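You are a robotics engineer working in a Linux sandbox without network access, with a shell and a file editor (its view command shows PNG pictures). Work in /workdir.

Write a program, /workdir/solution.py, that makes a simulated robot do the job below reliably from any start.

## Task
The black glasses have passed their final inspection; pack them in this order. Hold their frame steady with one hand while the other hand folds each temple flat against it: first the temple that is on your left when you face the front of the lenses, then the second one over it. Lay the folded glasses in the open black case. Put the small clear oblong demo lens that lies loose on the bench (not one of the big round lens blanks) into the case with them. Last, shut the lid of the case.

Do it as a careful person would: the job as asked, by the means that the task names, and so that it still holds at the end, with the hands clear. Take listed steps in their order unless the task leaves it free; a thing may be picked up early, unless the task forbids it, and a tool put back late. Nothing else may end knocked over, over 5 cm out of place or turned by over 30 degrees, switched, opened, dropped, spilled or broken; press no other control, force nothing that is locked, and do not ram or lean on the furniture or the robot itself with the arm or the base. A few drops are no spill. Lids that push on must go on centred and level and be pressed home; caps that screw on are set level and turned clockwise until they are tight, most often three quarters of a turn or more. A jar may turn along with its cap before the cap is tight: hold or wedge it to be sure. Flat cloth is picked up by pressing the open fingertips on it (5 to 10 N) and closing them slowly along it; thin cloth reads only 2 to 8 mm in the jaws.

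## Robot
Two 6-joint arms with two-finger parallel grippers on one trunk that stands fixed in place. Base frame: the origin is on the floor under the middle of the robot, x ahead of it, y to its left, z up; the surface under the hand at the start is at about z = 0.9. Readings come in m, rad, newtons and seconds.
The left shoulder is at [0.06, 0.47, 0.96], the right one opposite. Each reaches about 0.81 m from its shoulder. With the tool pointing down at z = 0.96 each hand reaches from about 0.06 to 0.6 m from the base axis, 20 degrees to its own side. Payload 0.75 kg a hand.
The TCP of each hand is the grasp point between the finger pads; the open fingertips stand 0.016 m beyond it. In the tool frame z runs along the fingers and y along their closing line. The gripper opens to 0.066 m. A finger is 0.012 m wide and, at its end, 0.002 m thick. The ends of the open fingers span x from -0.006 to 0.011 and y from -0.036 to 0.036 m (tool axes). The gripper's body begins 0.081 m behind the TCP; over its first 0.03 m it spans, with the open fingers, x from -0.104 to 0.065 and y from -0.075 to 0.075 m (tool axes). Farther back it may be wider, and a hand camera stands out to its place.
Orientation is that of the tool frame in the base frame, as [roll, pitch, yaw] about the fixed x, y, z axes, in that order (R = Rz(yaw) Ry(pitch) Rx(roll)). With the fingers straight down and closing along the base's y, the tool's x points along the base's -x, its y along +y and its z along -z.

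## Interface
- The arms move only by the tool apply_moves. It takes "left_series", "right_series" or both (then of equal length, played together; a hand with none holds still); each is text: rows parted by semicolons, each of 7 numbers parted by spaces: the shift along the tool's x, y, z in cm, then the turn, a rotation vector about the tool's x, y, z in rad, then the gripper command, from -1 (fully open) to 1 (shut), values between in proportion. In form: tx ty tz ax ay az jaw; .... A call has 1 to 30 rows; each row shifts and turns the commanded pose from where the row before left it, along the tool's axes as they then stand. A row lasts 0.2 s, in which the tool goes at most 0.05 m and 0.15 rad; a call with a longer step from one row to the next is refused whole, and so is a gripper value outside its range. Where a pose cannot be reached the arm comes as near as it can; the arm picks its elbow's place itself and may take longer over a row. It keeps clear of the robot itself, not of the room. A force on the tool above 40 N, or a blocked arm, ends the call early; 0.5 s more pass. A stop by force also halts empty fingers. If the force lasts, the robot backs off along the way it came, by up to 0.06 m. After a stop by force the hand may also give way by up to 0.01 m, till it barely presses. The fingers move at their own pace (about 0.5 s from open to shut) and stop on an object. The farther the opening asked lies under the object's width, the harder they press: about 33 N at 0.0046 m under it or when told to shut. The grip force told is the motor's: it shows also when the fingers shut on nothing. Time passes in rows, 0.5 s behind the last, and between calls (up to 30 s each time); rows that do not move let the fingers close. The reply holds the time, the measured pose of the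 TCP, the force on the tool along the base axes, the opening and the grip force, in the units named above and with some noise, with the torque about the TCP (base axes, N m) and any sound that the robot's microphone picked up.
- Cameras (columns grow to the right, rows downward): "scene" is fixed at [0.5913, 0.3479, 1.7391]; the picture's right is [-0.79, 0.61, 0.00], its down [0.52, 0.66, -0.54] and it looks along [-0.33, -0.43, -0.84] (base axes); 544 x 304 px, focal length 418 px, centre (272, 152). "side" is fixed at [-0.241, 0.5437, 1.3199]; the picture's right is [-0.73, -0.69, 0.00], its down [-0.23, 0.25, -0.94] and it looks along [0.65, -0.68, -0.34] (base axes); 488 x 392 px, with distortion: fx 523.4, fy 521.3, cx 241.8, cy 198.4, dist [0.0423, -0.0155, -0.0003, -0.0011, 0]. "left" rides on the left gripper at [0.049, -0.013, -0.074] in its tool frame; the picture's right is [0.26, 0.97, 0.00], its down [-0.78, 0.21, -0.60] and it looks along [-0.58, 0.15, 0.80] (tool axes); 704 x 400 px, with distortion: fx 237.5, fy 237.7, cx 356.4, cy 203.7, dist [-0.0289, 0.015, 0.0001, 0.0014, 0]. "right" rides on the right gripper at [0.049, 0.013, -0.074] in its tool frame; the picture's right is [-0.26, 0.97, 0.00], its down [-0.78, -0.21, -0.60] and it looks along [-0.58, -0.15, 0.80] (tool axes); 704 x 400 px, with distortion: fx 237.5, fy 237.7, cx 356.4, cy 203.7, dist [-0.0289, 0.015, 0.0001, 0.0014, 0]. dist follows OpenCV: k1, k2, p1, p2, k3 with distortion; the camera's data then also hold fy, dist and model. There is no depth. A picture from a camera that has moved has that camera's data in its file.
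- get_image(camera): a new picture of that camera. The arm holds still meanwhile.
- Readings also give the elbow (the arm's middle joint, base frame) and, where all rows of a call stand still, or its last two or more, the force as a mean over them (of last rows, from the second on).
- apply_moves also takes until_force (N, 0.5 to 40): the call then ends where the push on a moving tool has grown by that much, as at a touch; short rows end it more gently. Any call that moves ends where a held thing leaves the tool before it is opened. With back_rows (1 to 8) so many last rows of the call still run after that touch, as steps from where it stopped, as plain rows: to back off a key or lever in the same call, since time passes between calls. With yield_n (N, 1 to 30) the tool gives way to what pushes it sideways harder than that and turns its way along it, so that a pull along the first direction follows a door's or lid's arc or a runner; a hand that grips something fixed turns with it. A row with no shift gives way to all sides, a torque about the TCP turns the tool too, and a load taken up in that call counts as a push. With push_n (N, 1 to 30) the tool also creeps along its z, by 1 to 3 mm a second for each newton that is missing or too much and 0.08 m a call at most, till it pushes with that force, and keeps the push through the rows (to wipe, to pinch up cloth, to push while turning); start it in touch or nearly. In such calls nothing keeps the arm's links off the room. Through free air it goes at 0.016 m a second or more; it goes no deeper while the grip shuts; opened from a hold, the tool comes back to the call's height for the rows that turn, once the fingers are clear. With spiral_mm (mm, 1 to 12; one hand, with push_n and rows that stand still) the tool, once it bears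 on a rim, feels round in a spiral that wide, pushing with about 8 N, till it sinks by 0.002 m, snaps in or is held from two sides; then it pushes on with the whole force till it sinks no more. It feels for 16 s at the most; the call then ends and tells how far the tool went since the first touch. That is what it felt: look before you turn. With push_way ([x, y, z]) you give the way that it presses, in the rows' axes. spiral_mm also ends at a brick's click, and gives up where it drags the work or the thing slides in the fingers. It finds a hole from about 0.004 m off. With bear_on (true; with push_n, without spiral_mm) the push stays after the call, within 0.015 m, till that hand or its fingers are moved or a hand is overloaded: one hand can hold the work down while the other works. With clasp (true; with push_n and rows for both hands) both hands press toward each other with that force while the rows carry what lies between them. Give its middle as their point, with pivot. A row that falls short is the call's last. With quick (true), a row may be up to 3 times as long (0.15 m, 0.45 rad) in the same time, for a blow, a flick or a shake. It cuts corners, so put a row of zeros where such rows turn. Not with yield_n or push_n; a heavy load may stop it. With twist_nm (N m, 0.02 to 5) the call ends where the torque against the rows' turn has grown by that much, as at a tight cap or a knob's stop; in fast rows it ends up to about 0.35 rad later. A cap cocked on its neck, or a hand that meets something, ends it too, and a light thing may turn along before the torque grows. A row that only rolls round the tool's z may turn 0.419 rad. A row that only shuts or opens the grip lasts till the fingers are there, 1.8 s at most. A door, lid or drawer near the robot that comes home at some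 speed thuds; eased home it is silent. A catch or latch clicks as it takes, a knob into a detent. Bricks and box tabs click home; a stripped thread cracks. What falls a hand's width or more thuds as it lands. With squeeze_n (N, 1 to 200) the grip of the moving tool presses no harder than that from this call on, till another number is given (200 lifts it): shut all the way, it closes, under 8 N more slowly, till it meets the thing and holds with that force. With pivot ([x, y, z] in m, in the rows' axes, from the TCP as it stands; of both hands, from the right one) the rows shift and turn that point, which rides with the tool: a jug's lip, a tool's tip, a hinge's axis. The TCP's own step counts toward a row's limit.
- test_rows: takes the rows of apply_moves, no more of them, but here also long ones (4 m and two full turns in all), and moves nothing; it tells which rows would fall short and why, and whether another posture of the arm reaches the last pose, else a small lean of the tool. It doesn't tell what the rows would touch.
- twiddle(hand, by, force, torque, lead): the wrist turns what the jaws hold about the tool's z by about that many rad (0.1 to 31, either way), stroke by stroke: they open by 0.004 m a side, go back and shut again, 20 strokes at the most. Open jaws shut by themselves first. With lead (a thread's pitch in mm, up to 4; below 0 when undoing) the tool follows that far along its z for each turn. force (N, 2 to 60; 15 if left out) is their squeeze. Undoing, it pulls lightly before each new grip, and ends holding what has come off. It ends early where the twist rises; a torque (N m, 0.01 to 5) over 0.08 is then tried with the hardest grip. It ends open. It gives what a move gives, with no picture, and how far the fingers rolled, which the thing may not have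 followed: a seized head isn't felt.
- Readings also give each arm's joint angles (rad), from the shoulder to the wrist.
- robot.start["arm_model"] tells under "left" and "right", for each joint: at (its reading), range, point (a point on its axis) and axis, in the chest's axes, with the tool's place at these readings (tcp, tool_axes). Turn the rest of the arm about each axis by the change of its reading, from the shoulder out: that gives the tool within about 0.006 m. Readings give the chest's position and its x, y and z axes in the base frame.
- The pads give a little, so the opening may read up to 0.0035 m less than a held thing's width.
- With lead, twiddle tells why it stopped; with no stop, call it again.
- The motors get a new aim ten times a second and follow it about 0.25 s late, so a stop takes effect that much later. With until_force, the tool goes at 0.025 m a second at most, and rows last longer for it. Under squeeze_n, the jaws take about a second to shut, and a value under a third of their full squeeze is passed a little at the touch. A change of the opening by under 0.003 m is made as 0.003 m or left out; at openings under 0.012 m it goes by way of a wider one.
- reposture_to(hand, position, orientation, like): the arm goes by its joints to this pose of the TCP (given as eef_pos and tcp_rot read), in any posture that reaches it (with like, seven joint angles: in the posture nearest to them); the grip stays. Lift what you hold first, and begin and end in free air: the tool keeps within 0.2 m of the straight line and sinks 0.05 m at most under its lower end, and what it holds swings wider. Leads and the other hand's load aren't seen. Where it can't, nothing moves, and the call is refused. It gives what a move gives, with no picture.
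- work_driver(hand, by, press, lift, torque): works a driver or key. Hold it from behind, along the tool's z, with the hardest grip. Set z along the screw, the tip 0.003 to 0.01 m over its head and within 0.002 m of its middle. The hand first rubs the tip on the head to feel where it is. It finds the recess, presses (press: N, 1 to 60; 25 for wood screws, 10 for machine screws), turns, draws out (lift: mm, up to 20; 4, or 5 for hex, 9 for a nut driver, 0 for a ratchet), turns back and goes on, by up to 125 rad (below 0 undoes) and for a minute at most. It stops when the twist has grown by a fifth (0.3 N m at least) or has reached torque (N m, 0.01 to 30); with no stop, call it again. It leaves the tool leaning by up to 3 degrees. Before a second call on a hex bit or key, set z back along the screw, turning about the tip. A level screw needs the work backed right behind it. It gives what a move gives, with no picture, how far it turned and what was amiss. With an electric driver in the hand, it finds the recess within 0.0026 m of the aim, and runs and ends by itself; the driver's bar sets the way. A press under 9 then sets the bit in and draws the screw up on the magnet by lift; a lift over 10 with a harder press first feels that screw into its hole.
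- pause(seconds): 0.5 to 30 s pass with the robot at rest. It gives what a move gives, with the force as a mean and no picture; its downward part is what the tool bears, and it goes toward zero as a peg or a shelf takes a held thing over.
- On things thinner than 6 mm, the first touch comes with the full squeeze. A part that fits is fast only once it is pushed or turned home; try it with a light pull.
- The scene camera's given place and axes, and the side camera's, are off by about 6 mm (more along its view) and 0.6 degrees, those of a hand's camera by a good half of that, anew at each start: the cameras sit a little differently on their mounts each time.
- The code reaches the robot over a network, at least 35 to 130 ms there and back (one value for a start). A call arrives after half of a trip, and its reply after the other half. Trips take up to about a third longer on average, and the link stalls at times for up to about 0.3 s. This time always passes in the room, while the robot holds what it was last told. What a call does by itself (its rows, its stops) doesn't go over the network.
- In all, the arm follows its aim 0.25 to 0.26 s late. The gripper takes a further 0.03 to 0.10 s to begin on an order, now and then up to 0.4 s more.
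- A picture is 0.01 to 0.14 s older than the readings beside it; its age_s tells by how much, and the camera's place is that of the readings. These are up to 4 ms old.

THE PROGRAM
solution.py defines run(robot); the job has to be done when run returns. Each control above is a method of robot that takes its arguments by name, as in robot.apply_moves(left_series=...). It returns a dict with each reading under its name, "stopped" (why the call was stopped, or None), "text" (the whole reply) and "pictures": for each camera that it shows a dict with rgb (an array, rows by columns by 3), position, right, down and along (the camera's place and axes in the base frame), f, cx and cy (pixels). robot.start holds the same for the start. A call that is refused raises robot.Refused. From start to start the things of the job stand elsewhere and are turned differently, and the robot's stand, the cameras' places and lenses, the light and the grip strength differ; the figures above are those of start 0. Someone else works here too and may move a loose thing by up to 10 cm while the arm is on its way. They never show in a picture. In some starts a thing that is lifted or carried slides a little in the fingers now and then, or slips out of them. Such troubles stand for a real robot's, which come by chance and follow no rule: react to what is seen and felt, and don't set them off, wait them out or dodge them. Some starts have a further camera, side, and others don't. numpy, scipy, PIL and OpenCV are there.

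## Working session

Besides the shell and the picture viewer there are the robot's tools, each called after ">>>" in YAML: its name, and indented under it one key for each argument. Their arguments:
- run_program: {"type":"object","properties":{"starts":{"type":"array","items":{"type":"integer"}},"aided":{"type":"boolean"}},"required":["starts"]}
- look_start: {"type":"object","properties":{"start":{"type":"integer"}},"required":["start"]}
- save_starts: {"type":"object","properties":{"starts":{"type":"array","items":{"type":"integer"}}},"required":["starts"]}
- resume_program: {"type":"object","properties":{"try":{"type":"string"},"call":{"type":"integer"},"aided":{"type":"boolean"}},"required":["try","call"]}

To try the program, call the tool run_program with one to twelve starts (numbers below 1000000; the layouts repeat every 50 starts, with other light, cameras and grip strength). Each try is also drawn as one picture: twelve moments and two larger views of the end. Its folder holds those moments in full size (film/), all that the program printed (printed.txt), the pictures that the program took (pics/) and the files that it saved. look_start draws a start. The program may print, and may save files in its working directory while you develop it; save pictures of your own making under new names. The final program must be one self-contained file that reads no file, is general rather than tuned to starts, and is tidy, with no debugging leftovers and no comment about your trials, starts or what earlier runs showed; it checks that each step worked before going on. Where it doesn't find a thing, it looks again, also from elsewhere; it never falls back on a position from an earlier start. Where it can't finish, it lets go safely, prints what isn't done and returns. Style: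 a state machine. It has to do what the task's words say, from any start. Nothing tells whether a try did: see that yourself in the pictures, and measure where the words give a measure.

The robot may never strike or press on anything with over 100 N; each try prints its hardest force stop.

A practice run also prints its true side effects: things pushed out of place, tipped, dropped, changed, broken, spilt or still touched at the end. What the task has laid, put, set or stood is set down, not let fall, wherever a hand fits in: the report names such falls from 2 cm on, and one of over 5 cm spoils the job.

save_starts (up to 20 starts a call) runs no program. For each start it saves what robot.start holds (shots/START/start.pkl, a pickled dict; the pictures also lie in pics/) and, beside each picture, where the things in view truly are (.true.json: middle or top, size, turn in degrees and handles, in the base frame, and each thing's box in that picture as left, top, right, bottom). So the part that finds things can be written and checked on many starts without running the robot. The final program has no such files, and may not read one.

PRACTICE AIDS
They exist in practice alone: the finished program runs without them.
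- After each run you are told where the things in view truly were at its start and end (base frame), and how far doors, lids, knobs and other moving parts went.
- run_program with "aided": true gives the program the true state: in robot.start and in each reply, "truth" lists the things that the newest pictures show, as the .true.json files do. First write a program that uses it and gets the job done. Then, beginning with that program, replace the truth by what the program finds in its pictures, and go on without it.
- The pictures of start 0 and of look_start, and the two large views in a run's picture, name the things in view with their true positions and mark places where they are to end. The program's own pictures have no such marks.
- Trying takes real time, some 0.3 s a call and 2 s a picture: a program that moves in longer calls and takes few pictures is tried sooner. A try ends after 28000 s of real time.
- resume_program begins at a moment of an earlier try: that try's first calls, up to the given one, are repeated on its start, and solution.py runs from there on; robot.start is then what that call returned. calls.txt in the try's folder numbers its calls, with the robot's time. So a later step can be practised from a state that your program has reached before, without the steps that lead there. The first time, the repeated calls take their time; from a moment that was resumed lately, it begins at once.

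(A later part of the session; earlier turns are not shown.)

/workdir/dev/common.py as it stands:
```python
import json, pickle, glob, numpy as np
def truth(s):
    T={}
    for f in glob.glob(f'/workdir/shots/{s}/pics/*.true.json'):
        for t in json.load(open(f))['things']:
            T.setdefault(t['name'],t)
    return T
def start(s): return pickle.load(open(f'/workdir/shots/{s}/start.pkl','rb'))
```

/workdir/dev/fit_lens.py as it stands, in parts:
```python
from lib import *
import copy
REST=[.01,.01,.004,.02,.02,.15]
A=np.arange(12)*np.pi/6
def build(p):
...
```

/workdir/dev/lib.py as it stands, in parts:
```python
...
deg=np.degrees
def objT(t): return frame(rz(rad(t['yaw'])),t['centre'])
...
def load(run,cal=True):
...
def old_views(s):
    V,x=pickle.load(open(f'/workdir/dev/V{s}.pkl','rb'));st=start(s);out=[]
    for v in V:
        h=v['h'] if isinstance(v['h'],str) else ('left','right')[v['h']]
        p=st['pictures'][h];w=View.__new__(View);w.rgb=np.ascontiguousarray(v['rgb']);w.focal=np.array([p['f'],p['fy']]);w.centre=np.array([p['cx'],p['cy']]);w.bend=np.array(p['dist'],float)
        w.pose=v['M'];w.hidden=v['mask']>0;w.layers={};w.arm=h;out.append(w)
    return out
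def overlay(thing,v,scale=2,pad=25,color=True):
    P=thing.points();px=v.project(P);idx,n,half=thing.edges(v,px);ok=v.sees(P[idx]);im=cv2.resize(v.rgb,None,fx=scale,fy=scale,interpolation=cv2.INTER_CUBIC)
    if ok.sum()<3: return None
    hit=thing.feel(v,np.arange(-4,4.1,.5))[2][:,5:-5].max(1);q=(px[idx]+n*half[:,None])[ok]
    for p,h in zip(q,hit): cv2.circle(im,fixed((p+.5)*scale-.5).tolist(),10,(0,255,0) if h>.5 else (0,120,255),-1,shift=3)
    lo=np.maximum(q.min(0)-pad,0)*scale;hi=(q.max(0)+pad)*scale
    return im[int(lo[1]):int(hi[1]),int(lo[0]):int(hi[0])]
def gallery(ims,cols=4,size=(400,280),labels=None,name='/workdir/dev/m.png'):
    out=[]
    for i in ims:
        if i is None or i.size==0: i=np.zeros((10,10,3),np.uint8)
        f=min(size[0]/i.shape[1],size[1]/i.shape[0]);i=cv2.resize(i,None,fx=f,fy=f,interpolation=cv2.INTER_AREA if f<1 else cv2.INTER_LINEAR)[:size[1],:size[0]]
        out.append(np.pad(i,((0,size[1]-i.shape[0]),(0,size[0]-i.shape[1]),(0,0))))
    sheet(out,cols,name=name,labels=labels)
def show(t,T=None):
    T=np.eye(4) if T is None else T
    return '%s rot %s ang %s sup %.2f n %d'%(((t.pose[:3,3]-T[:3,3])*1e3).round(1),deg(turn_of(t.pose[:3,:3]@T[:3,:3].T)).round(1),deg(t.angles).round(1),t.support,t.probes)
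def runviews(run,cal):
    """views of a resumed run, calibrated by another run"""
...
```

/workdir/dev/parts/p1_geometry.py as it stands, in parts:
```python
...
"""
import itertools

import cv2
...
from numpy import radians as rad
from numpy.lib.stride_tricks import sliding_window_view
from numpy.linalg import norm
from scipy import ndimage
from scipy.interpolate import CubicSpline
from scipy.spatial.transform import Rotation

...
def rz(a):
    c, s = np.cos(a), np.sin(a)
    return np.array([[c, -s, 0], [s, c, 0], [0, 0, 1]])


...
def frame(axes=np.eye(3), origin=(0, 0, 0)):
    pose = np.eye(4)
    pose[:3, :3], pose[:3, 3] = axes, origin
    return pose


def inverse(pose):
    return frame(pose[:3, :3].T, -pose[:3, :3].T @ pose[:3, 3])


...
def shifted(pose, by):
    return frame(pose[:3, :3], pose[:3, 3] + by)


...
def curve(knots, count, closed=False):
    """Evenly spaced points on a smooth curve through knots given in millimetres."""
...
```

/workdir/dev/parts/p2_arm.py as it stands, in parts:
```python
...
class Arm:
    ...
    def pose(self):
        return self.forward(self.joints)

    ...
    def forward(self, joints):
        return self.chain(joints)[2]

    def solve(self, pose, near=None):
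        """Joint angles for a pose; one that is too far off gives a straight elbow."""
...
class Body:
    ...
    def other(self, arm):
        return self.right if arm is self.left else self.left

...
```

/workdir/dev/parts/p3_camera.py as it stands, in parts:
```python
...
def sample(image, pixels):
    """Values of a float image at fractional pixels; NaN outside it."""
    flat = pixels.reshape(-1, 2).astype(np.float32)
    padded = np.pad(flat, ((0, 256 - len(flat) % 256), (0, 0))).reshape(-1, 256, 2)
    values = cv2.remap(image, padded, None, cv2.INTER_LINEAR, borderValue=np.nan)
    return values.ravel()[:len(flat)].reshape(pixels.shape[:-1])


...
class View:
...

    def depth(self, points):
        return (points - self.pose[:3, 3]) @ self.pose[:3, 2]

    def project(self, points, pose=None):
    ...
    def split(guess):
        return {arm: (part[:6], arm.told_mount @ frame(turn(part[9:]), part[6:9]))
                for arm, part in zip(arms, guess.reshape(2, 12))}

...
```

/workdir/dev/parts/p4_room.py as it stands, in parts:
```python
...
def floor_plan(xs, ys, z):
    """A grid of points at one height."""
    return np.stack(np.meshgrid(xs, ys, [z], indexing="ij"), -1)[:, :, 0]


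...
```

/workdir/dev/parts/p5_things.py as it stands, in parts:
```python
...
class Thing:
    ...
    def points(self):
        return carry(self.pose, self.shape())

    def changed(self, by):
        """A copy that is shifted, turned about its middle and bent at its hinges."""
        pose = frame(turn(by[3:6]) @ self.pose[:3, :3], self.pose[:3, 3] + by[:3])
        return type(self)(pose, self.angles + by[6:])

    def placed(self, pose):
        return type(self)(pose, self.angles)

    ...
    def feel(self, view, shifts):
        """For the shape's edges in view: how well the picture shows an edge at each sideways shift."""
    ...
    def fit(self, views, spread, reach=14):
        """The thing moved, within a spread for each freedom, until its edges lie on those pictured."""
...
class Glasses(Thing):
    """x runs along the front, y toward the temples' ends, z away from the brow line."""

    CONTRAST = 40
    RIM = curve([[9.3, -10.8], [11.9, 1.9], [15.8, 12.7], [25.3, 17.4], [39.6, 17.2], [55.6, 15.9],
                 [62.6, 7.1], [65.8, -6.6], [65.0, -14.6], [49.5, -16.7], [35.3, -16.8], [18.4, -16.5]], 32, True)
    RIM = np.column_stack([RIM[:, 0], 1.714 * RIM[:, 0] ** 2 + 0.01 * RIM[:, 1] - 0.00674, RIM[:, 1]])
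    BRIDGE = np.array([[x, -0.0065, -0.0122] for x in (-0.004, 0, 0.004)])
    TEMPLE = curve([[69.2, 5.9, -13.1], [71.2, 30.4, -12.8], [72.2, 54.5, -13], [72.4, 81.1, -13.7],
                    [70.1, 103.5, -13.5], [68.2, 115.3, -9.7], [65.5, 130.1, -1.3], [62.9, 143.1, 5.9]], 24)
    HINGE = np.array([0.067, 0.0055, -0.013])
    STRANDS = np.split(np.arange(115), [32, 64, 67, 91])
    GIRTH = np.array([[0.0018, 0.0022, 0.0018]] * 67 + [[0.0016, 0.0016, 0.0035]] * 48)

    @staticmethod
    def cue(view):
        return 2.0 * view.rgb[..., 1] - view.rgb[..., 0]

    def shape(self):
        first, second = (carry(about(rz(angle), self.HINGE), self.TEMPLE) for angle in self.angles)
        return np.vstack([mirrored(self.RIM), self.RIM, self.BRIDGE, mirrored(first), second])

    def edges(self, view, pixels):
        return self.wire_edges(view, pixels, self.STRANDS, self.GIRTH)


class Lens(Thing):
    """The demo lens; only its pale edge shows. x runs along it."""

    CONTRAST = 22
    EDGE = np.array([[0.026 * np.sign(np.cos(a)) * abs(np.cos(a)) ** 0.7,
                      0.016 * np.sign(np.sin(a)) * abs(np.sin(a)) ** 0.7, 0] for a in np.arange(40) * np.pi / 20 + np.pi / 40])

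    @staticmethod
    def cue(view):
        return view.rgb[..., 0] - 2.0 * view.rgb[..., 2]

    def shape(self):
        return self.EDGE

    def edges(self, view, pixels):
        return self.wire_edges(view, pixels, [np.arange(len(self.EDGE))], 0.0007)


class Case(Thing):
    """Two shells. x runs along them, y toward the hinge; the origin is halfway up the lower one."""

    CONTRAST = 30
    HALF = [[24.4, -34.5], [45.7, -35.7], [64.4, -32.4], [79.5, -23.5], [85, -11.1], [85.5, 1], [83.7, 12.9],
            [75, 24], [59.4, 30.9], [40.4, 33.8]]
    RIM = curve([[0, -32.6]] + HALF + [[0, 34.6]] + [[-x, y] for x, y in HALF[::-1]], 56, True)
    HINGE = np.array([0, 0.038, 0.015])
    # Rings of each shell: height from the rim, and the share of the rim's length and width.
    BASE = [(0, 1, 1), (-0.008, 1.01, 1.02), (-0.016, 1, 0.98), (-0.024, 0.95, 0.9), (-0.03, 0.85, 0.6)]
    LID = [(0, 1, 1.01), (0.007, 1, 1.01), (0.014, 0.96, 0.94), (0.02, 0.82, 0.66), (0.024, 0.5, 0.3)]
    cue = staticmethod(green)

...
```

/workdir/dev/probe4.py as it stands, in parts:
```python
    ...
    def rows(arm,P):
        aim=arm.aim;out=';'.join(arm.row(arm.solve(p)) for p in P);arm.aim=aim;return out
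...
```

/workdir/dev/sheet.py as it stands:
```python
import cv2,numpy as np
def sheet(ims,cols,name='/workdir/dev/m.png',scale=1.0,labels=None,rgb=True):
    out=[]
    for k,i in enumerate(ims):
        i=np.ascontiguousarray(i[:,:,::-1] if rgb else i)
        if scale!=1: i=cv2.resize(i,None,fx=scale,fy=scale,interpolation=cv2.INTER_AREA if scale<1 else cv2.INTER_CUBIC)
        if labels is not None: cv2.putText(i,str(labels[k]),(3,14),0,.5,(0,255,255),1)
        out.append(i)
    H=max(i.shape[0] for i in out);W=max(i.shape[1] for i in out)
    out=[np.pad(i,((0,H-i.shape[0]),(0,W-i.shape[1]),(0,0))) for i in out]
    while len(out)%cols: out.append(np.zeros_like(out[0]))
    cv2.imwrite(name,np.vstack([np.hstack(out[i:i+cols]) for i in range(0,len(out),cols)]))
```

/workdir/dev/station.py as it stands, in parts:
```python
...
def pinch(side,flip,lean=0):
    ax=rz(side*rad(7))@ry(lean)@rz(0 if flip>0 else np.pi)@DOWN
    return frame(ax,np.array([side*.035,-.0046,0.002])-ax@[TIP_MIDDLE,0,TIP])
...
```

View /workdir/dev/m.png

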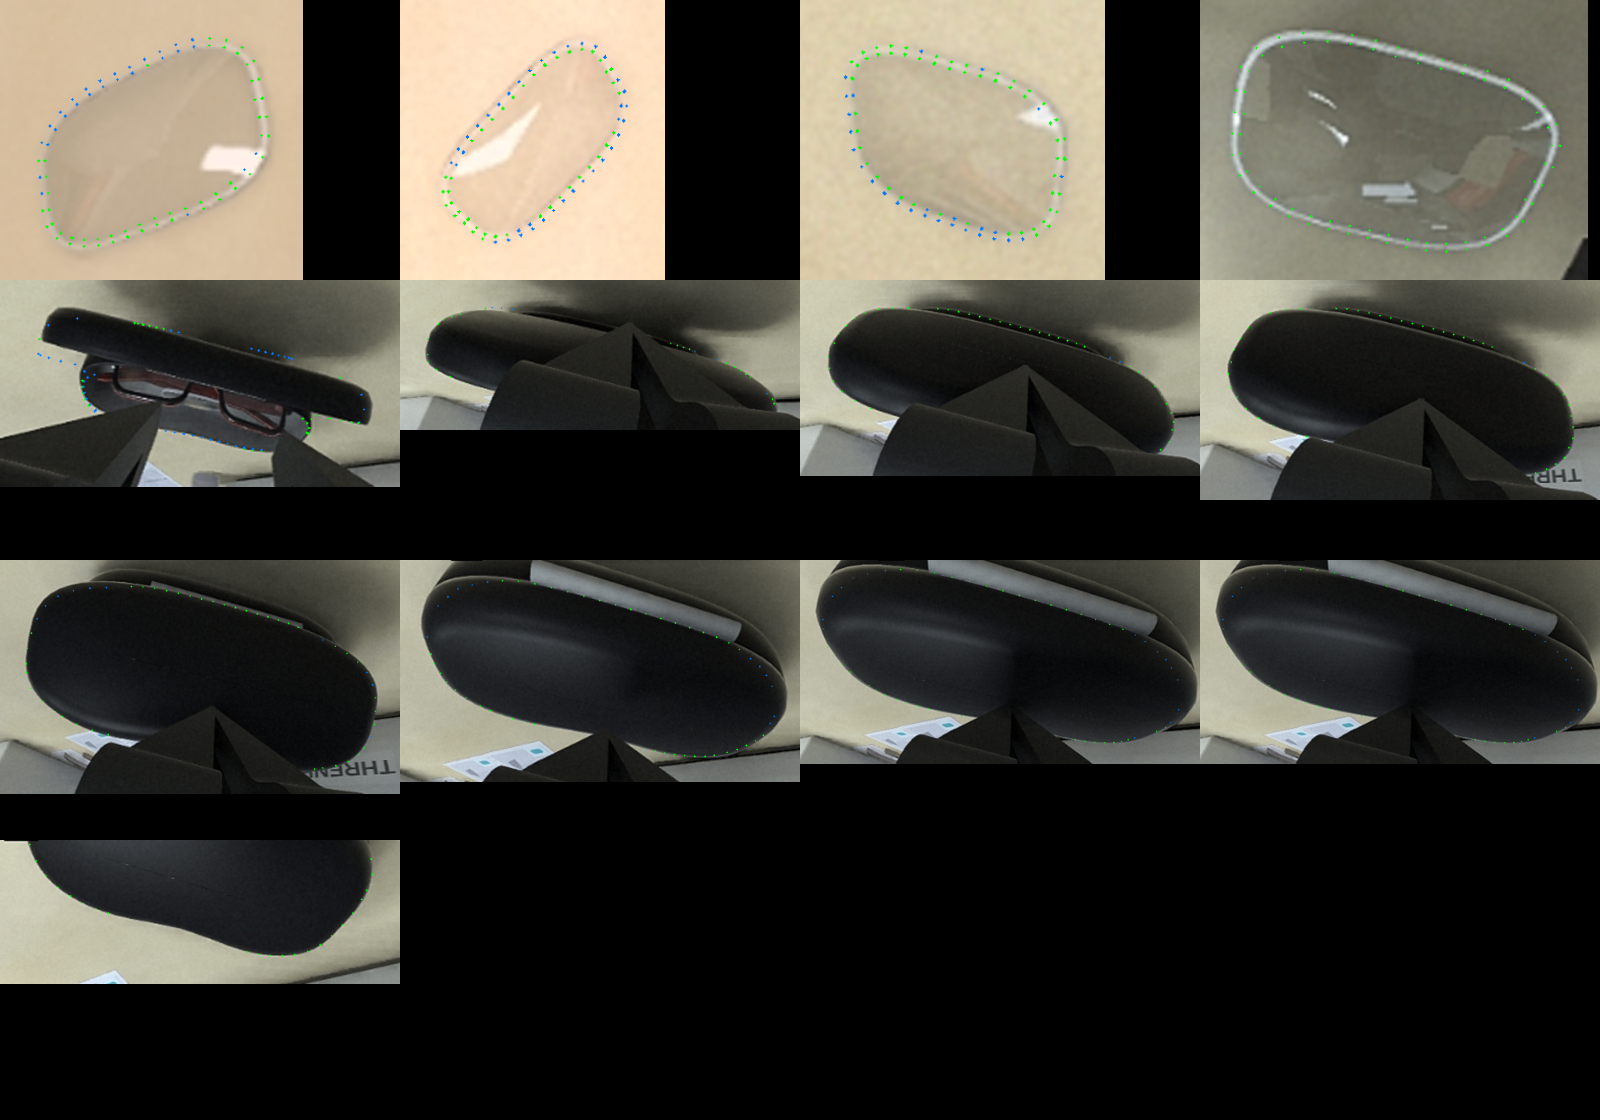

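```bash
cd /workdir/dev; python3 - <<'EOF'
s=open('parts/p5_things.py').read()
i=s.index("    EDGE = np.array(");j=s.index("    @staticmethod\n    def cue(view):\n        return view.rgb[..., 0] - 2.0")
s=s[:i]+'''    HALF = [[25.3, 0, 0], [24.3, 9.1, 0], [13.6, 15.3, 0], [0, 15.7, 0], [-13.6, 15.3, 0], [-24.3, 9.1, 0]]
    EDGE = curve(HALF + [[-x, -y, z] for x, y, z in HALF], 40, True)

'''+s[j:]
s=s.replace("    CONTRAST = 40\n","    CONTRAST, LINE = 40, 17\n").replace("    CONTRAST = 22\n","    CONTRAST, LINE = 22, 7\n").replace("    CONTRAST = 30\n","    CONTRAST, LINE = 30, 17\n")
s=s.replace('''    def changed(self, by):''','''    def wires(self):
        """The points that show as lines."""
        return self.points()

    def lines(self, view):
        """How much each pixel looks like a line of this thing."""
        cue = cv2.GaussianBlur(self.cue(view).astype(np.float32), (0, 0), 0.7)
        dip = cv2.morphologyEx(cue, cv2.MORPH_BLACKHAT, np.ones((self.LINE, self.LINE), np.uint8))
        return np.minimum(dip / self.CONTRAST, 1)

    def changed(self, by):''')
s=s.replace('''    def edges(self, view, pixels):
        """The outline''','''    def wires(self):
        return self.points().reshape(2, -1, 3)[:, :len(self.RIM)].reshape(-1, 3)

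    def edges(self, view, pixels):
        """The outline''')
s+='''

def search(shapes, views, xs, ys, count=5):
    """Where on the bench these shapes, which stand over the origin, show best: fitted, best first."""
    cell, rung = xs[1] - xs[0], 0.004
    slices, peaks = {}, []

    def evidence(height):
        if height not in slices:
            plan = floor_plan(xs, ys, height * rung)
            seen = np.array([np.where(view.depth(plan) > 0.02, sample(view.layer(shapes[0].lines), view.project(plan)), np.nan)
                             for view in views])
            mean = (np.nansum(seen, 0) / (np.isfinite(seen).sum(0) + 1)).astype(np.float32)
            slices[height] = np.pad(cv2.GaussianBlur(mean, (0, 0), 0.7) - cv2.GaussianBlur(mean, (0, 0), 0.009 / cell), rim)
        return slices[height]

    rim = int(0.17 / cell)
    yaws = np.arange(72) * np.pi / 36
    for shape in shapes:
        score = np.zeros((len(yaws), len(xs), len(ys)), np.float32)
        for layer, yaw in zip(score, yaws):
            cells = np.round(shape.wires() @ rz(yaw).T / [cell, cell, rung]).astype(int) + [rim, rim, 0]
            for i, j, height in cells:
                layer += evidence(height)[i:i + len(xs), j:j + len(ys)] / len(cells)
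        tops = np.argwhere(score == ndimage.maximum_filter(score, 7, mode=("wrap", "nearest", "nearest")))
        for k, i, j in tops[np.argsort(-score[tuple(tops.T)])[:count]]:
            peaks.append((score[k, i, j], shape.placed(frame(rz(yaws[k]), [xs[i], ys[j], 0]) @ shape.pose)))
    found = [thing.fit(views, thing.RESTING, 8) for _, thing in sorted(peaks, key=lambda peak: -peak[0])[:count]]
    for f,p in zip(found,sorted(peaks, key=lambda peak: -peak[0])): f.peak=p[0]
    return sorted(found, key=lambda thing: -thing.support)
'''
s=s.replace("    CONTRAST, LINE = 40, 17\n","    CONTRAST, LINE = 40, 17\n    RESTING = [0.006, 0.006, 0.003, 0.02, 0.02, 0.08, 0.08, 0.08]\n").replace("    CONTRAST, LINE = 22, 7\n","    CONTRAST, LINE = 22, 7\n    RESTING = [0.005, 0.005, 0.002, 0.015, 0.015, 0.15]\n").replace("    CONTRAST, LINE = 30, 17\n","    CONTRAST, LINE = 30, 17\n    RESTING = [0.006, 0.006, 0.003, 0.015, 0.015, 0.08, 0.04]\n")
open('parts/p5_things.py','w').write(s)
EOF
cat > t_search.py <<'EOF'
from lib import *
import time
for run in sys.argv[1:]:
    Lg,b,V=load(run);T=truth(int(run.split('start')[1])%50);V=V[:16]
    xs,ys=np.arange(.22,.62,.003),np.arange(-.5,.45,.003)
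    for sh,name in((Glasses(frame(origin=[0,0,.918]),[0,0]),'glasses'),(Lens(frame(origin=[0,0,.9025])),'demo lens'),(Case(frame(origin=[0,0,.915]),[rad(138)]),'glasses case')):
        t0=time.time();F=search([sh],V,xs,ys);print(name,'%.1fs'%(time.time()-t0))
        for f in F: print('   ',show(f,objT(T[name])),round(f.peak,3))
EOF
python3 t_search.py 006_start8 007_start0
```

```text
glasses 0.7s
    [-3.  -0.1  0.5] rot [-0.3  0.6  0.2] ang [-0.2  0.3] sup 0.87 n 1204 0.302
    [76.2 50.3  1.5] rot [  3.3  -0.5 -91.2] ang [2.6 0.1] sup 0.42 n 1310 0.141
    [ 48.8 -78.7   3.6] rot [-1.1 -1.9 91.4] ang [-1.3  3.1] sup 0.39 n 1142 0.148
    [125.2 -26.7  -0.7] rot [  -0.4   -1.3 -178.6] ang [ 1.3 -2. ] sup 0.35 n 1346 0.135
    [ 201.5 -228.4    1.9] rot [ -0.3  -0.5 -83.1] ang [0.3 3.1] sup 0.26 n 1008 0.101
demo lens 0.3s
    [-3.   0.5  1.6] rot [-0.3 -0.2 -0. ] ang [] sup 0.62 n 284 0.124
    [-3.   0.5  1.6] rot [ -0.3   0.4 180. ] ang [] sup 0.62 n 284 0.124
    [172.2  21.4  -1.7] rot [   0.3   -0.4 -129.6] ang [] sup 0.33 n 572 0.09
    [161.7  12.6  -1.7] rot [  0.2   0.1 137.2] ang [] sup 0.29 n 524 0.096
    [161.7  12.6  -1.6] rot [ -0.1   0.1 -42.9] ang [] sup 0.29 n 524 0.096
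glasses case 1.1s
    [-5.5  1.1 -0.8] rot [-0.3  0.2  0.1] ang [138.] sup 0.75 n 597 0.132
    [196.3  43.   -2.8] rot [ -0.4   1.5 -79.1] ang [136.7] sup 0.25 n 460 0.099
    [191.1 -29.6  -0.6] rot [ -1.6   1.  -80.6] ang [132.7] sup 0.22 n 461 0.104
    [194.9  10.4  -4.2] rot [ -0.6   1.7 -79.1] ang [132.5] sup 0.20 n 446 0.101
    [192.  -13.5  -3.8] rot [ -1.    1.8 -80.5] ang [132.1] sup 0.20 n 460 0.104
glasses 0.7s
    [ 2.9  2.4 -3.6] rot [-0.5 -0.8  0.2] ang [-0.1 -0.8] sup 0.75 n 1330 0.252
    [95.1 22.4 -0.1] rot [  1.2  -3.8 -91.7] ang [-1.4  1.3] sup 0.36 n 1686 0.131
    [ 21.  -88.6  -0.5] rot [-4.7  1.2 90.1] ang [-0.4  6.5] sup 0.36 n 1240 0.132
    [110.7 -67.6  -1.7] rot [ -0.6   0.6 179.9] ang [-1.  -0.8] sup 0.34 n 1580 0.131
    [ 242.7 -248.1    0.5] rot [ -0.6  -1.6 -62.7] ang [-2.9  2.8] sup 0.28 n 1070 0.106
demo lens 0.3s
    [ 4.3  0.3 -0.1] rot [ -0.4   0.1 180. ] ang [] sup 0.46 n 354 0.111
    [ 4.3  0.3 -0.1] rot [-0.  -0.3 -0.1] ang [] sup 0.46 n 354 0.111
    [196.5  56.8  -0.4] rot [ -0.1  -0.2 -29.3] ang [] sup 0.34 n 526 0.092
    [186.5  48.   -0.5] rot [   0.    -0.1 -118.7] ang [] sup 0.27 n 474 0.094
    [186.5  48.   -0.5] rot [-0.1 -0.  61.2] ang [] sup 0.27 n 474 0.094
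glasses case 1.0s
    [-2.   5.9  2.2] rot [ 0.2 -0.5 -0.1] ang [138.1] sup 0.61 n 857 0.172
    [165.7  82.2   1.8] rot [ 0.3  1.4 41.2] ang [135.] sup 0.21 n 604 0.106
    [173.  114.9   0.6] rot [ 0.3  0.1 42.3] ang [136.3] sup 0.20 n 572 0.107
    [169.7 137.1   1.3] rot [-0.1  0.6 43. ] ang [134.7] sup 0.20 n 506 0.105
    [175.7 170.8   3. ] rot [ 0.2  0.4 44.7] ang [136.8] sup 0.17 n 456 0.105
```

```bash
cd /workdir/dev; python3 - <<'EOF'
s=open('parts/p3_camera.py').read()
s=s.replace('''    def depth(self, points):''','''    def from_frame(self, pose):
        """The same view, with its place told in another frame."""
        twin = copy.copy(self)
        twin.pose = inverse(pose) @ self.pose
        return twin

    def depth(self, points):''')
open('parts/p3_camera.py','w').write(s)
s=open('parts/p1_geometry.py').read()
s=s.replace("import itertools\n","import copy\nimport itertools\n").replace("from numpy.lib.stride_tricks import sliding_window_view\n","").replace("from scipy.spatial.transform","from scipy.spatial import cKDTree\nfrom scipy.spatial.transform")
open('parts/p1_geometry.py','w').write(s)
EOF
cat > t_fold.py <<'EOF'
from station import *
H=pinch(-1,-1);ims=[]
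rng=np.random.default_rng(0)
for run in('008_start0','009_start0'):
  Lg,b,V=runviews(run,'007_start0')
  for v in V[:30 if run[2]=='8' else 8]:
    T=[l[4] for l in Lg['log'] if l[0]<=v.n+1][-1];a=[T['left temple']['now'],T['right temple']['now']]
    hold=v.tool if v.arm.side=='left' else v.other[0].forward(v.other[1]+v.other[0].zero)
    w=v.from_frame(hold);res=[]
    for d in(-5,0,4):
        g=Glasses(inverse(H),rad(np.array(a)+d)).fit([w],[.004,.003,.004,.03,.05,.03,.1,.1],reach=20);res.append(deg(g.angles)-a)
    print(v.n,v.arm.side[0],a,np.round(res,1).tolist(),show(g,inverse(H)).split('ang')[0],'%.2f %d'%(g.support,g.probes));ims.append(overlay(g,w))
gallery([ims[i] for i in(0,1,2,7,8,9,10,11,12,16,17,18,19,20,21,24)])
EOF
python3 t_fold.py
```

```text
45 l [0.1, 0.1] [[1.0, -5.0], [1.0, 0.0], [1.1, 4.0]] [-4.   3.3 -0.7] rot [-1.3  0.1  2. ]  0.76 80
49 r [0.1, 0.1] [[-1.0, -2.7], [-0.7, -2.1], [0.0, -0.9]] [-4.9  4.   3.6] rot [-2.3 -0.1  2. ]  0.73 210
54 r [0.1, 0.1] [[1.4, -2.3], [2.1, -0.3], [1.8, 1.8]] [-4.1  4.2  3.6] rot [-1.4  0.9  0.3]  0.61 198
57 r [31.8, 0.0] [[-0.0, -1.5], [-0.4, -0.5], [-0.5, 0.0]] [-6.2  3.6  3.8] rot [-2.3 -0.6  2.8]  0.66 204
60 r [59.4, 0.0] [[-1.1, -0.5], [-0.9, 1.1], [-1.0, 1.6]] [-6.4  4.5  3.8] rot [-1.  -0.5  1.9]  0.63 184
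63 r [73.3, 0.0] [[-2.5, -5.0], [-2.9, 1.5], [-2.3, 1.5]] [-6.7  3.1  3.6] rot [-1.6 -0.3  2.9]  0.60 82
66 r [82.9, 0.0] [[-1.8, -11.3], [-1.7, -2.7], [-1.7, -2.5]] [-7.1  4.   4.1] rot [-2.   0.7  1.3]  0.59 168
69 r [88.9, 0.0] [[-1.7, -5.7], [1.9, -4.8], [1.9, -4.9]] [-7.3  3.3  3.6] rot [-1.3  0.5  1.3]  0.52 158
71 l [89.0, 0.0] [[0.0, -5.0], [0.1, 0.0], [0.1, 4.0]] [-3.7  3.4 -1.2] rot [-1.6  1.   2.4]  0.66 74
73 r [89.0, 0.0] [[-1.5, -4.0], [-1.6, -3.7], [-1.5, -2.7]] [-7.6  2.8  4.1] rot [-3.1  1.1  2.1]  0.61 212
76 r [89.0, 0.0] [[-0.9, -0.2], [-0.8, 0.5], [-0.7, 0.9]] [-8.   2.9  4.7] rot [-2.1  1.2  2.3]  0.66 216
79 r [89.0, -0.0] [[-4.4, -1.2], [-4.0, -0.7], [-3.7, -0.4]] [-6.7  1.1  1.9] rot [-1.8 -1.2  1. ]  0.68 206
82 r [89.0, -0.0] [[-3.0, -0.4], [-2.8, -0.1], [-2.6, 0.1]] [-7.8  2.3  2.3] rot [-2.5 -0.6  1.2]  0.63 206
85 r [89.0, 24.4] [[-3.2, -1.2], [-2.9, -0.1], [-2.7, 0.4]] [-7.6  2.3  2.5] rot [-3.2 -0.2  0.8]  0.66 196
88 r [89.0, 54.6] [[-1.6, 0.4], [-1.3, 0.8], [-1.1, 1.1]] [-7.4  3.1  3.9] rot [-3.7  0.7  2.2]  0.66 202
91 r [89.0, 63.4] [[-0.1, 0.1], [0.0, 0.2], [0.1, 0.3]] [-7.3  2.   3.3] rot [-3.8  0.2  1.3]  0.64 194
94 r [89.0, 73.9] [[-0.4, -0.2], [-0.4, -0.1], [-0.4, 12.6]] [-7.3  3.2  3.8] rot [-3.4  0.   2.3]  0.56 182
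97 r [89.0, 81.7] [[-5.3, -0.4], [-0.3, -0.3], [-0.2, 5.0]] [-7.1  2.9  3.6] rot [-3.3 -0.1  2.3]  0.55 154
99 l [89.0, 78.8] [[-16.6, -4.8], [-0.2, 2.7], [-0.1, 2.8]] [-3.8  4.   1.1] rot [-2.2 -0.3  2.8]  0.72 90
101 r [89.0, 78.8] [[-2.1, -1.7], [-1.6, -1.4], [-1.3, -1.2]] [-7.4  1.2  3. ] rot [-3.8  0.4  0.4]  0.63 214
104 r [89.0, 78.8] [[-5.8, -3.9], [-5.2, -3.5], [-4.5, -2.9]] [-7.2 -0.3  2.1] rot [-2.6 -0.5 -0.8]  0.69 212
108 l [89.0, 85.2] [[-6.9, -2.6], [0.2, -0.0], [0.1, 3.8]] [-3.2  3.7 -0.7] rot [-2.4  0.4  3. ]  0.69 72
111 l [89.0, 85.3] [[-6.5, -4.6], [0.2, -0.0], [0.2, 3.8]] [-3.6  4.3 -1. ] rot [-3.5  0.7  3.6]  0.71 86
114 l [89.0, 85.3] [[-7.6, -3.3], [-2.3, -0.4], [-2.2, 3.1]] [-3.6  6.   3.2] rot [-4.6  2.6  4.7]  0.62 102
117 l [89.0, 85.2] [[-2.5, -0.8], [-2.5, -0.8], [-0.8, 2.6]] [-2.8  3.3 -4. ] rot [-2.7  5.7  1.2]  0.65 98
123 l [89.0, 85.2] [[-12.0, -8.9], [0.4, 0.2], [0.3, 4.0]] [-3.5  3.7 -0.8] rot [-3.  -0.2  2.6]  0.68 98
127 l [89.0, 85.2] [[0.3, -10.5], [0.5, 0.3], [0.4, 4.1]] [-3.4  3.6 -0.8] rot [-2.8 -0.   2.6]  0.70 98
130 l [89.0, 85.2] [[-3.8, -0.1], [-0.9, -0.2], [-1.0, -0.1]] [-3.7  3.9  0.5] rot [-2.9  1.   2.4]  0.59 100
133 l [89.0, 85.2] [[-1.2, -0.3], [-1.2, -0.2], [-0.6, 3.1]] [-2.1  3.3 -3.2] rot [-1.5  3.2  2. ]  0.51 98
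```

View /workdir/dev/m.png

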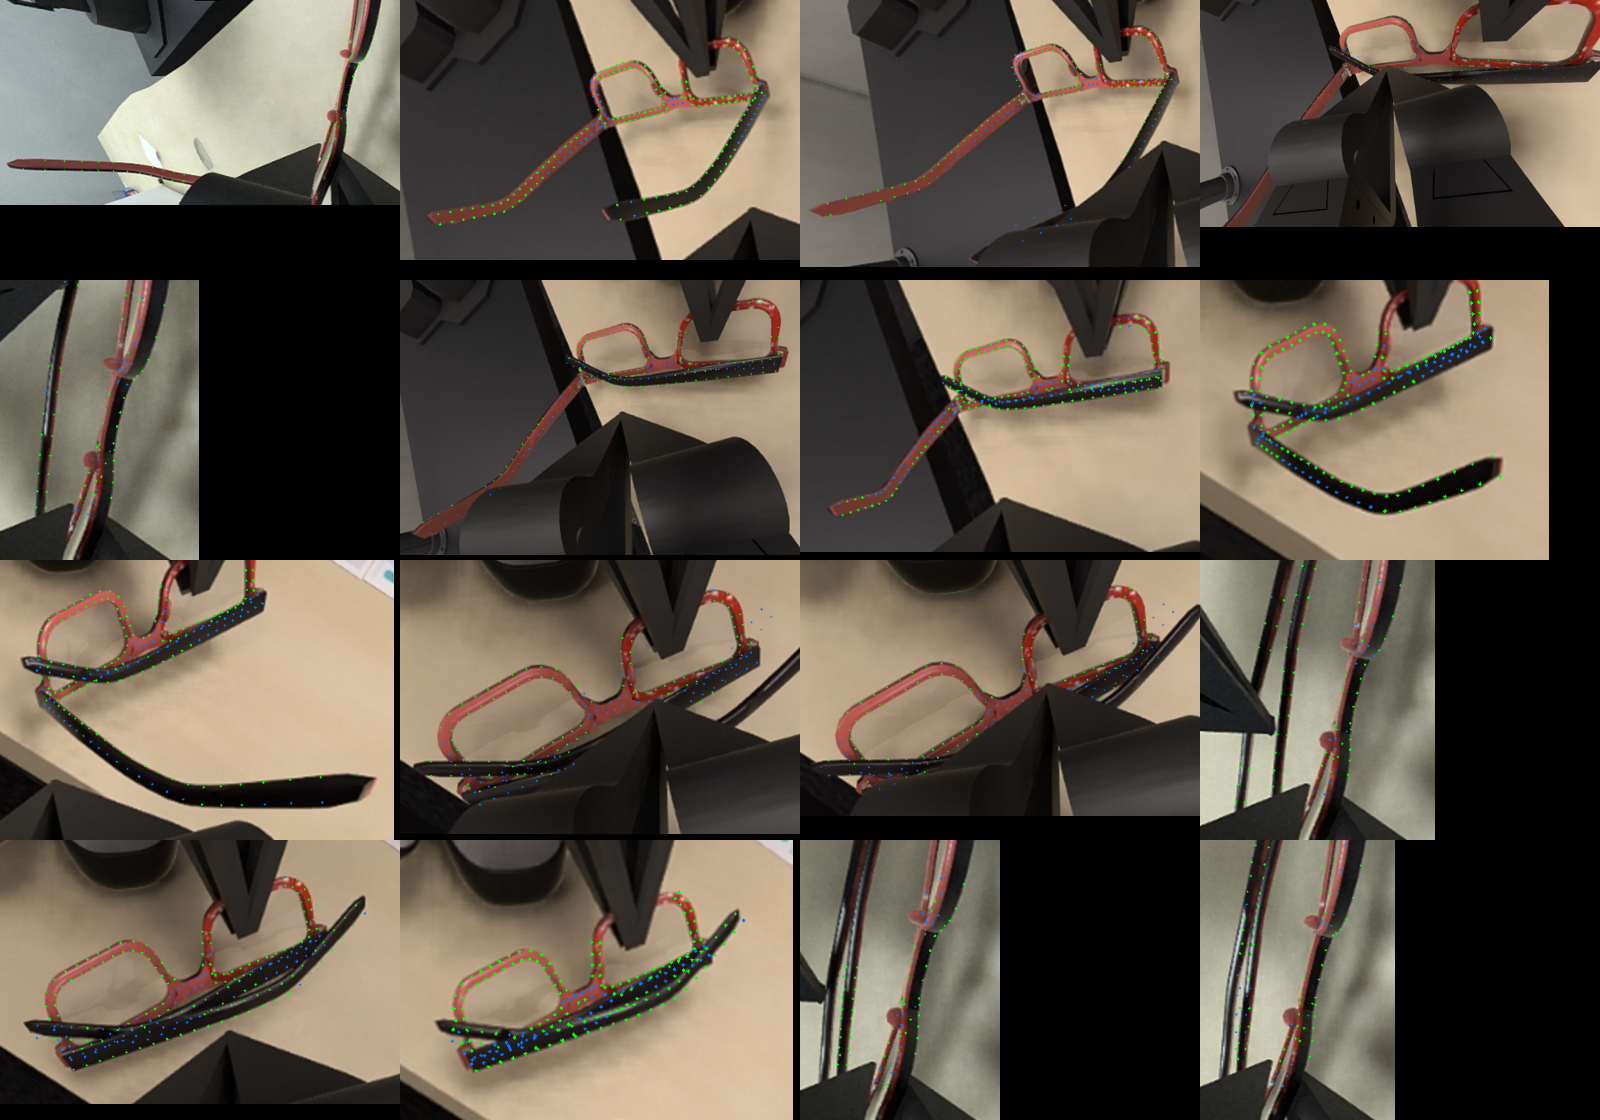

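```bash
cd /workdir/dev; cat > fit_gl.py <<'EOF'
from station import *
RK=np.array([[9.3, -10.8], [11.9, 1.9], [15.8, 12.7], [25.3, 17.4], [39.6, 17.2], [55.6, 15.9],[62.6, 7.1], [65.8, -6.6], [65.0, -14.6], [49.5, -16.7], [35.3, -16.8], [18.4, -16.5]])
TK=np.array([[69.2, 5.9, -13.1], [71.2, 30.4, -12.8], [72.2, 54.5, -13], [72.4, 81.1, -13.7],[70.1, 103.5, -13.5], [68.2, 115.3, -9.7], [65.5, 130.1, -1.3], [62.9, 143.1, 5.9]])
def build(p):
    R=RK+p[:24].reshape(12,2);T=TK+np.c_[p[24:32],np.zeros(8),p[32:40]];c=np.array([1.714,.01,-.00674])+p[40:43]
    r=curve(R.tolist(),32,True);r=np.c_[r[:,0],c[0]*r[:,0]**2+c[1]*r[:,1]+c[2],r[:,1]]
    return R,T,c,r,curve(T.tolist(),24)
SP=np.r_[[.7]*24,[.7]*16,.2,.03,.001]
def mk(p,G):
    R,T,c,r,t=build(p)
    class Fix(Glasses): RIM=r;TEMPLE=t;GIRTH=G
    return Fix
sets=[]
for s in(0,3,8):
    V=old_views(s);sets.append((V[:22]+V[28:40],objT(truth(s)['glasses']),[0,0],[.01,.01,.004,.02,.02,.15]))
H=pinch(-1,-1);Lg,b,V=runviews('008_start0','007_start0')
for v in V:
    T=[l[4] for l in Lg['log'] if l[0]<=v.n+1][-1];a=[T['left temple']['now'],T['right temple']['now']]
    hold=v.tool if v.arm.side=='left' else v.other[0].forward(v.other[1]+v.other[0].zero)
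    sets.append(([v.from_frame(hold)],shifted(inverse(H),[-.006,.003,.002]),a,[.003,.002,.003,.02,.02,.02]))
p=np.zeros(43);G=Glasses.GIRTH.copy();sh=np.arange(-4,4.1,.5)
for it in range(6):
    Fix=mk(p,G);N=np.eye(43);rhs=-p/SP;rows=[];S=[]
    nud=[mk(p+SP*.05*e,G) for e in np.eye(43)]
    for V,P,a,sp in sets:
        t=Fix(P,rad(a)).fit(V,sp+[1e-5]*2);S.append(t.support)
        PP=np.array([n(t.pose,t.angles).points() for n in nud])
        for v in V:
            i,n,e=t.feel(v,sh)
            if not len(i):continue
            e=e*np.exp(-.5*(sh/1.8)**2);tot=e.sum(1)+1e-9;r=e@sh/tot;w=tot/(tot+.6)/4*(1 if len(V)==1 else .3)
            J=((v.project(PP[:,i])-v.project(t.points()[i]))*n).sum(2).T/.05
            N+=(J.T*w)@J;rhs+=(J.T*w)@r
            ac=n@v.pose[:3,:2].T@t.pose[:3,:3];rows.append(np.c_[i,r*v.depth(t.points()[i])/237.5,w,ac])
    p=p+np.linalg.solve(N,rhs)*SP;rows=np.vstack(rows)
    groups=[np.r_[0:23,32:55],np.r_[23:32,55:64],np.r_[64:67]]+[np.r_[67+a:67+b,91+a:91+b] for a,b in((0,8),(8,16),(16,24))]
    for g in groups:
        m=rows[np.isin(rows[:,0],g)];g0=G[g[0]];h=norm(m[:,3:]*g0,axis=1);D=m[:,3:]**2*g0/h[:,None]
        D=np.c_[D[:,0]+D[:,2],D[:,1]] if g[0]<67 else np.c_[D[:,0]+D[:,1],D[:,2]]
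        d=np.linalg.solve((D.T*m[:,2])@D+np.eye(2),(D.T*m[:,2])@m[:,1]);G[g]=g0+(d[[0,1,0]] if g[0]<67 else d[[0,0,1]])
    print(np.mean(S[:3]),np.mean(S[3:]))
R,T,c,r,t=build(p);print(R.round(1).tolist(),T.round(1).tolist(),c,[(G[g[0]]*1e3).round(1) for g in groups],sep='\n')
Fix=mk(p,G)
for V,P,a,sp in sets[3:]:
    t=Fix(P,rad(a)).fit(V,sp+[.1]*2);print(V[0].arm.side[0],a,(deg(t.angles)-a).round(1),end='; ')
EOF
python3 fit_gl.py
```

```text
0.76042384 0.6215604
0.7812414 0.6938779
0.7845247 0.7248374
0.7869689 0.7310387
0.7896088 0.7323118
0.790731 0.72971135
[[9.7, -10.6], [12.2, 1.4], [15.8, 12.4], [25.4, 17.0], [39.4, 16.7], [55.5, 15.5], [62.7, 6.9], [65.4, -5.8], [64.0, -14.2], [49.6, -16.5], [35.2, -15.9], [18.5, -15.6]]
[[70.0, 5.9, -12.4], [71.4, 30.4, -12.9], [72.4, 54.5, -13.5], [72.3, 81.1, -14.2], [70.0, 103.5, -13.8], [68.0, 115.3, -9.9], [65.3, 130.1, -2.4], [62.7, 143.1, 5.2]]
[ 1.6417  0.0135 -0.0066]
[array([2.4, 2.5, 2.4]), array([2.6, 2.2, 2.6]), array([5.5, 2.4, 5.5]), array([2.3, 2.3, 5.2]), array([2.4, 2.4, 4. ]), array([2.5, 2.5, 3.5])]
l [0.1, 0.1] [2.1 0. ]; r [0.1, 0.1] [ 0.5 -0.4]; r [0.1, 0.1] [0.  1.9]; r [31.8, 0.0] [-0.2  0. ]; r [59.4, 0.0] [-0.6  0.9]; r [73.3, 0.0] [-2.6  0.3]; r [82.9, 0.0] [-0.1  1.1]; r [88.9, 0.0] [-1.6  0.2]; l [89.0, 0.0] [-0.7  0. ]; r [89.0, 0.0] [-0.1  0.4]; r [89.0, 0.0] [ 0.  -0.9]; r [89.0, -0.0] [-1.8 -1.7]; r [89.0, -0.0] [-1.  -1.6]; r [89.0, 24.4] [-1.1 -1.9]; r [89.0, 54.6] [-0.4 -0.8]; r [89.0, 63.4] [-0.2 -1. ]; r [89.0, 73.9] [-0.1 -0.5]; r [89.0, 81.7] [-0.  -0.3]; l [89.0, 78.8] [-0.9  1.8]; r [89.0, 78.8] [-0.1 -0.5]; r [89.0, 78.8] [-0.7 -1.3]; 
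```

```bash
cd /workdir; ls; ls dev dev/parts; ls runs | tail -20; wc -l dev/parts/*
```

```text
__pycache__
dev
pics
runs
shots
solution.py
start0
dev:
V0.pkl
V3.pkl
V8.pkl
apex.py
ba.py
cal.py
common.py
errfit.py
fit_case.py
fit_gl.py
fit_lens.py
fitg.py
gl0.npy
gl8.npy
gp.npy
grip.py
hull.py
kin.py
lagfit.py
lib.py
m.png
m2.png
mk.sh
ortho_case.py
parts
probe1.py
probe2.py
probe3.py
probe4.py
probe5.py
probe_common.py
room.py
sheet.py
spy.py
station.py
station2.py
survey_design.py
t_fit.py
t_fold.py
t_map.py
t_search.py
vol.py

dev/parts:
p1_geometry.py
p2_arm.py
p3_camera.py
p4_room.py
p5_things.py
003_start0
004_start0
004_start3
004_start8
005_start8
006_start8
007_start0
008_start0
009_start0
010_start0
011_start0
  111 dev/parts/p1_geometry.py
  229 dev/parts/p2_arm.py
  183 dev/parts/p3_camera.py
   63 dev/parts/p4_room.py
  219 dev/parts/p5_things.py
  805 total
```

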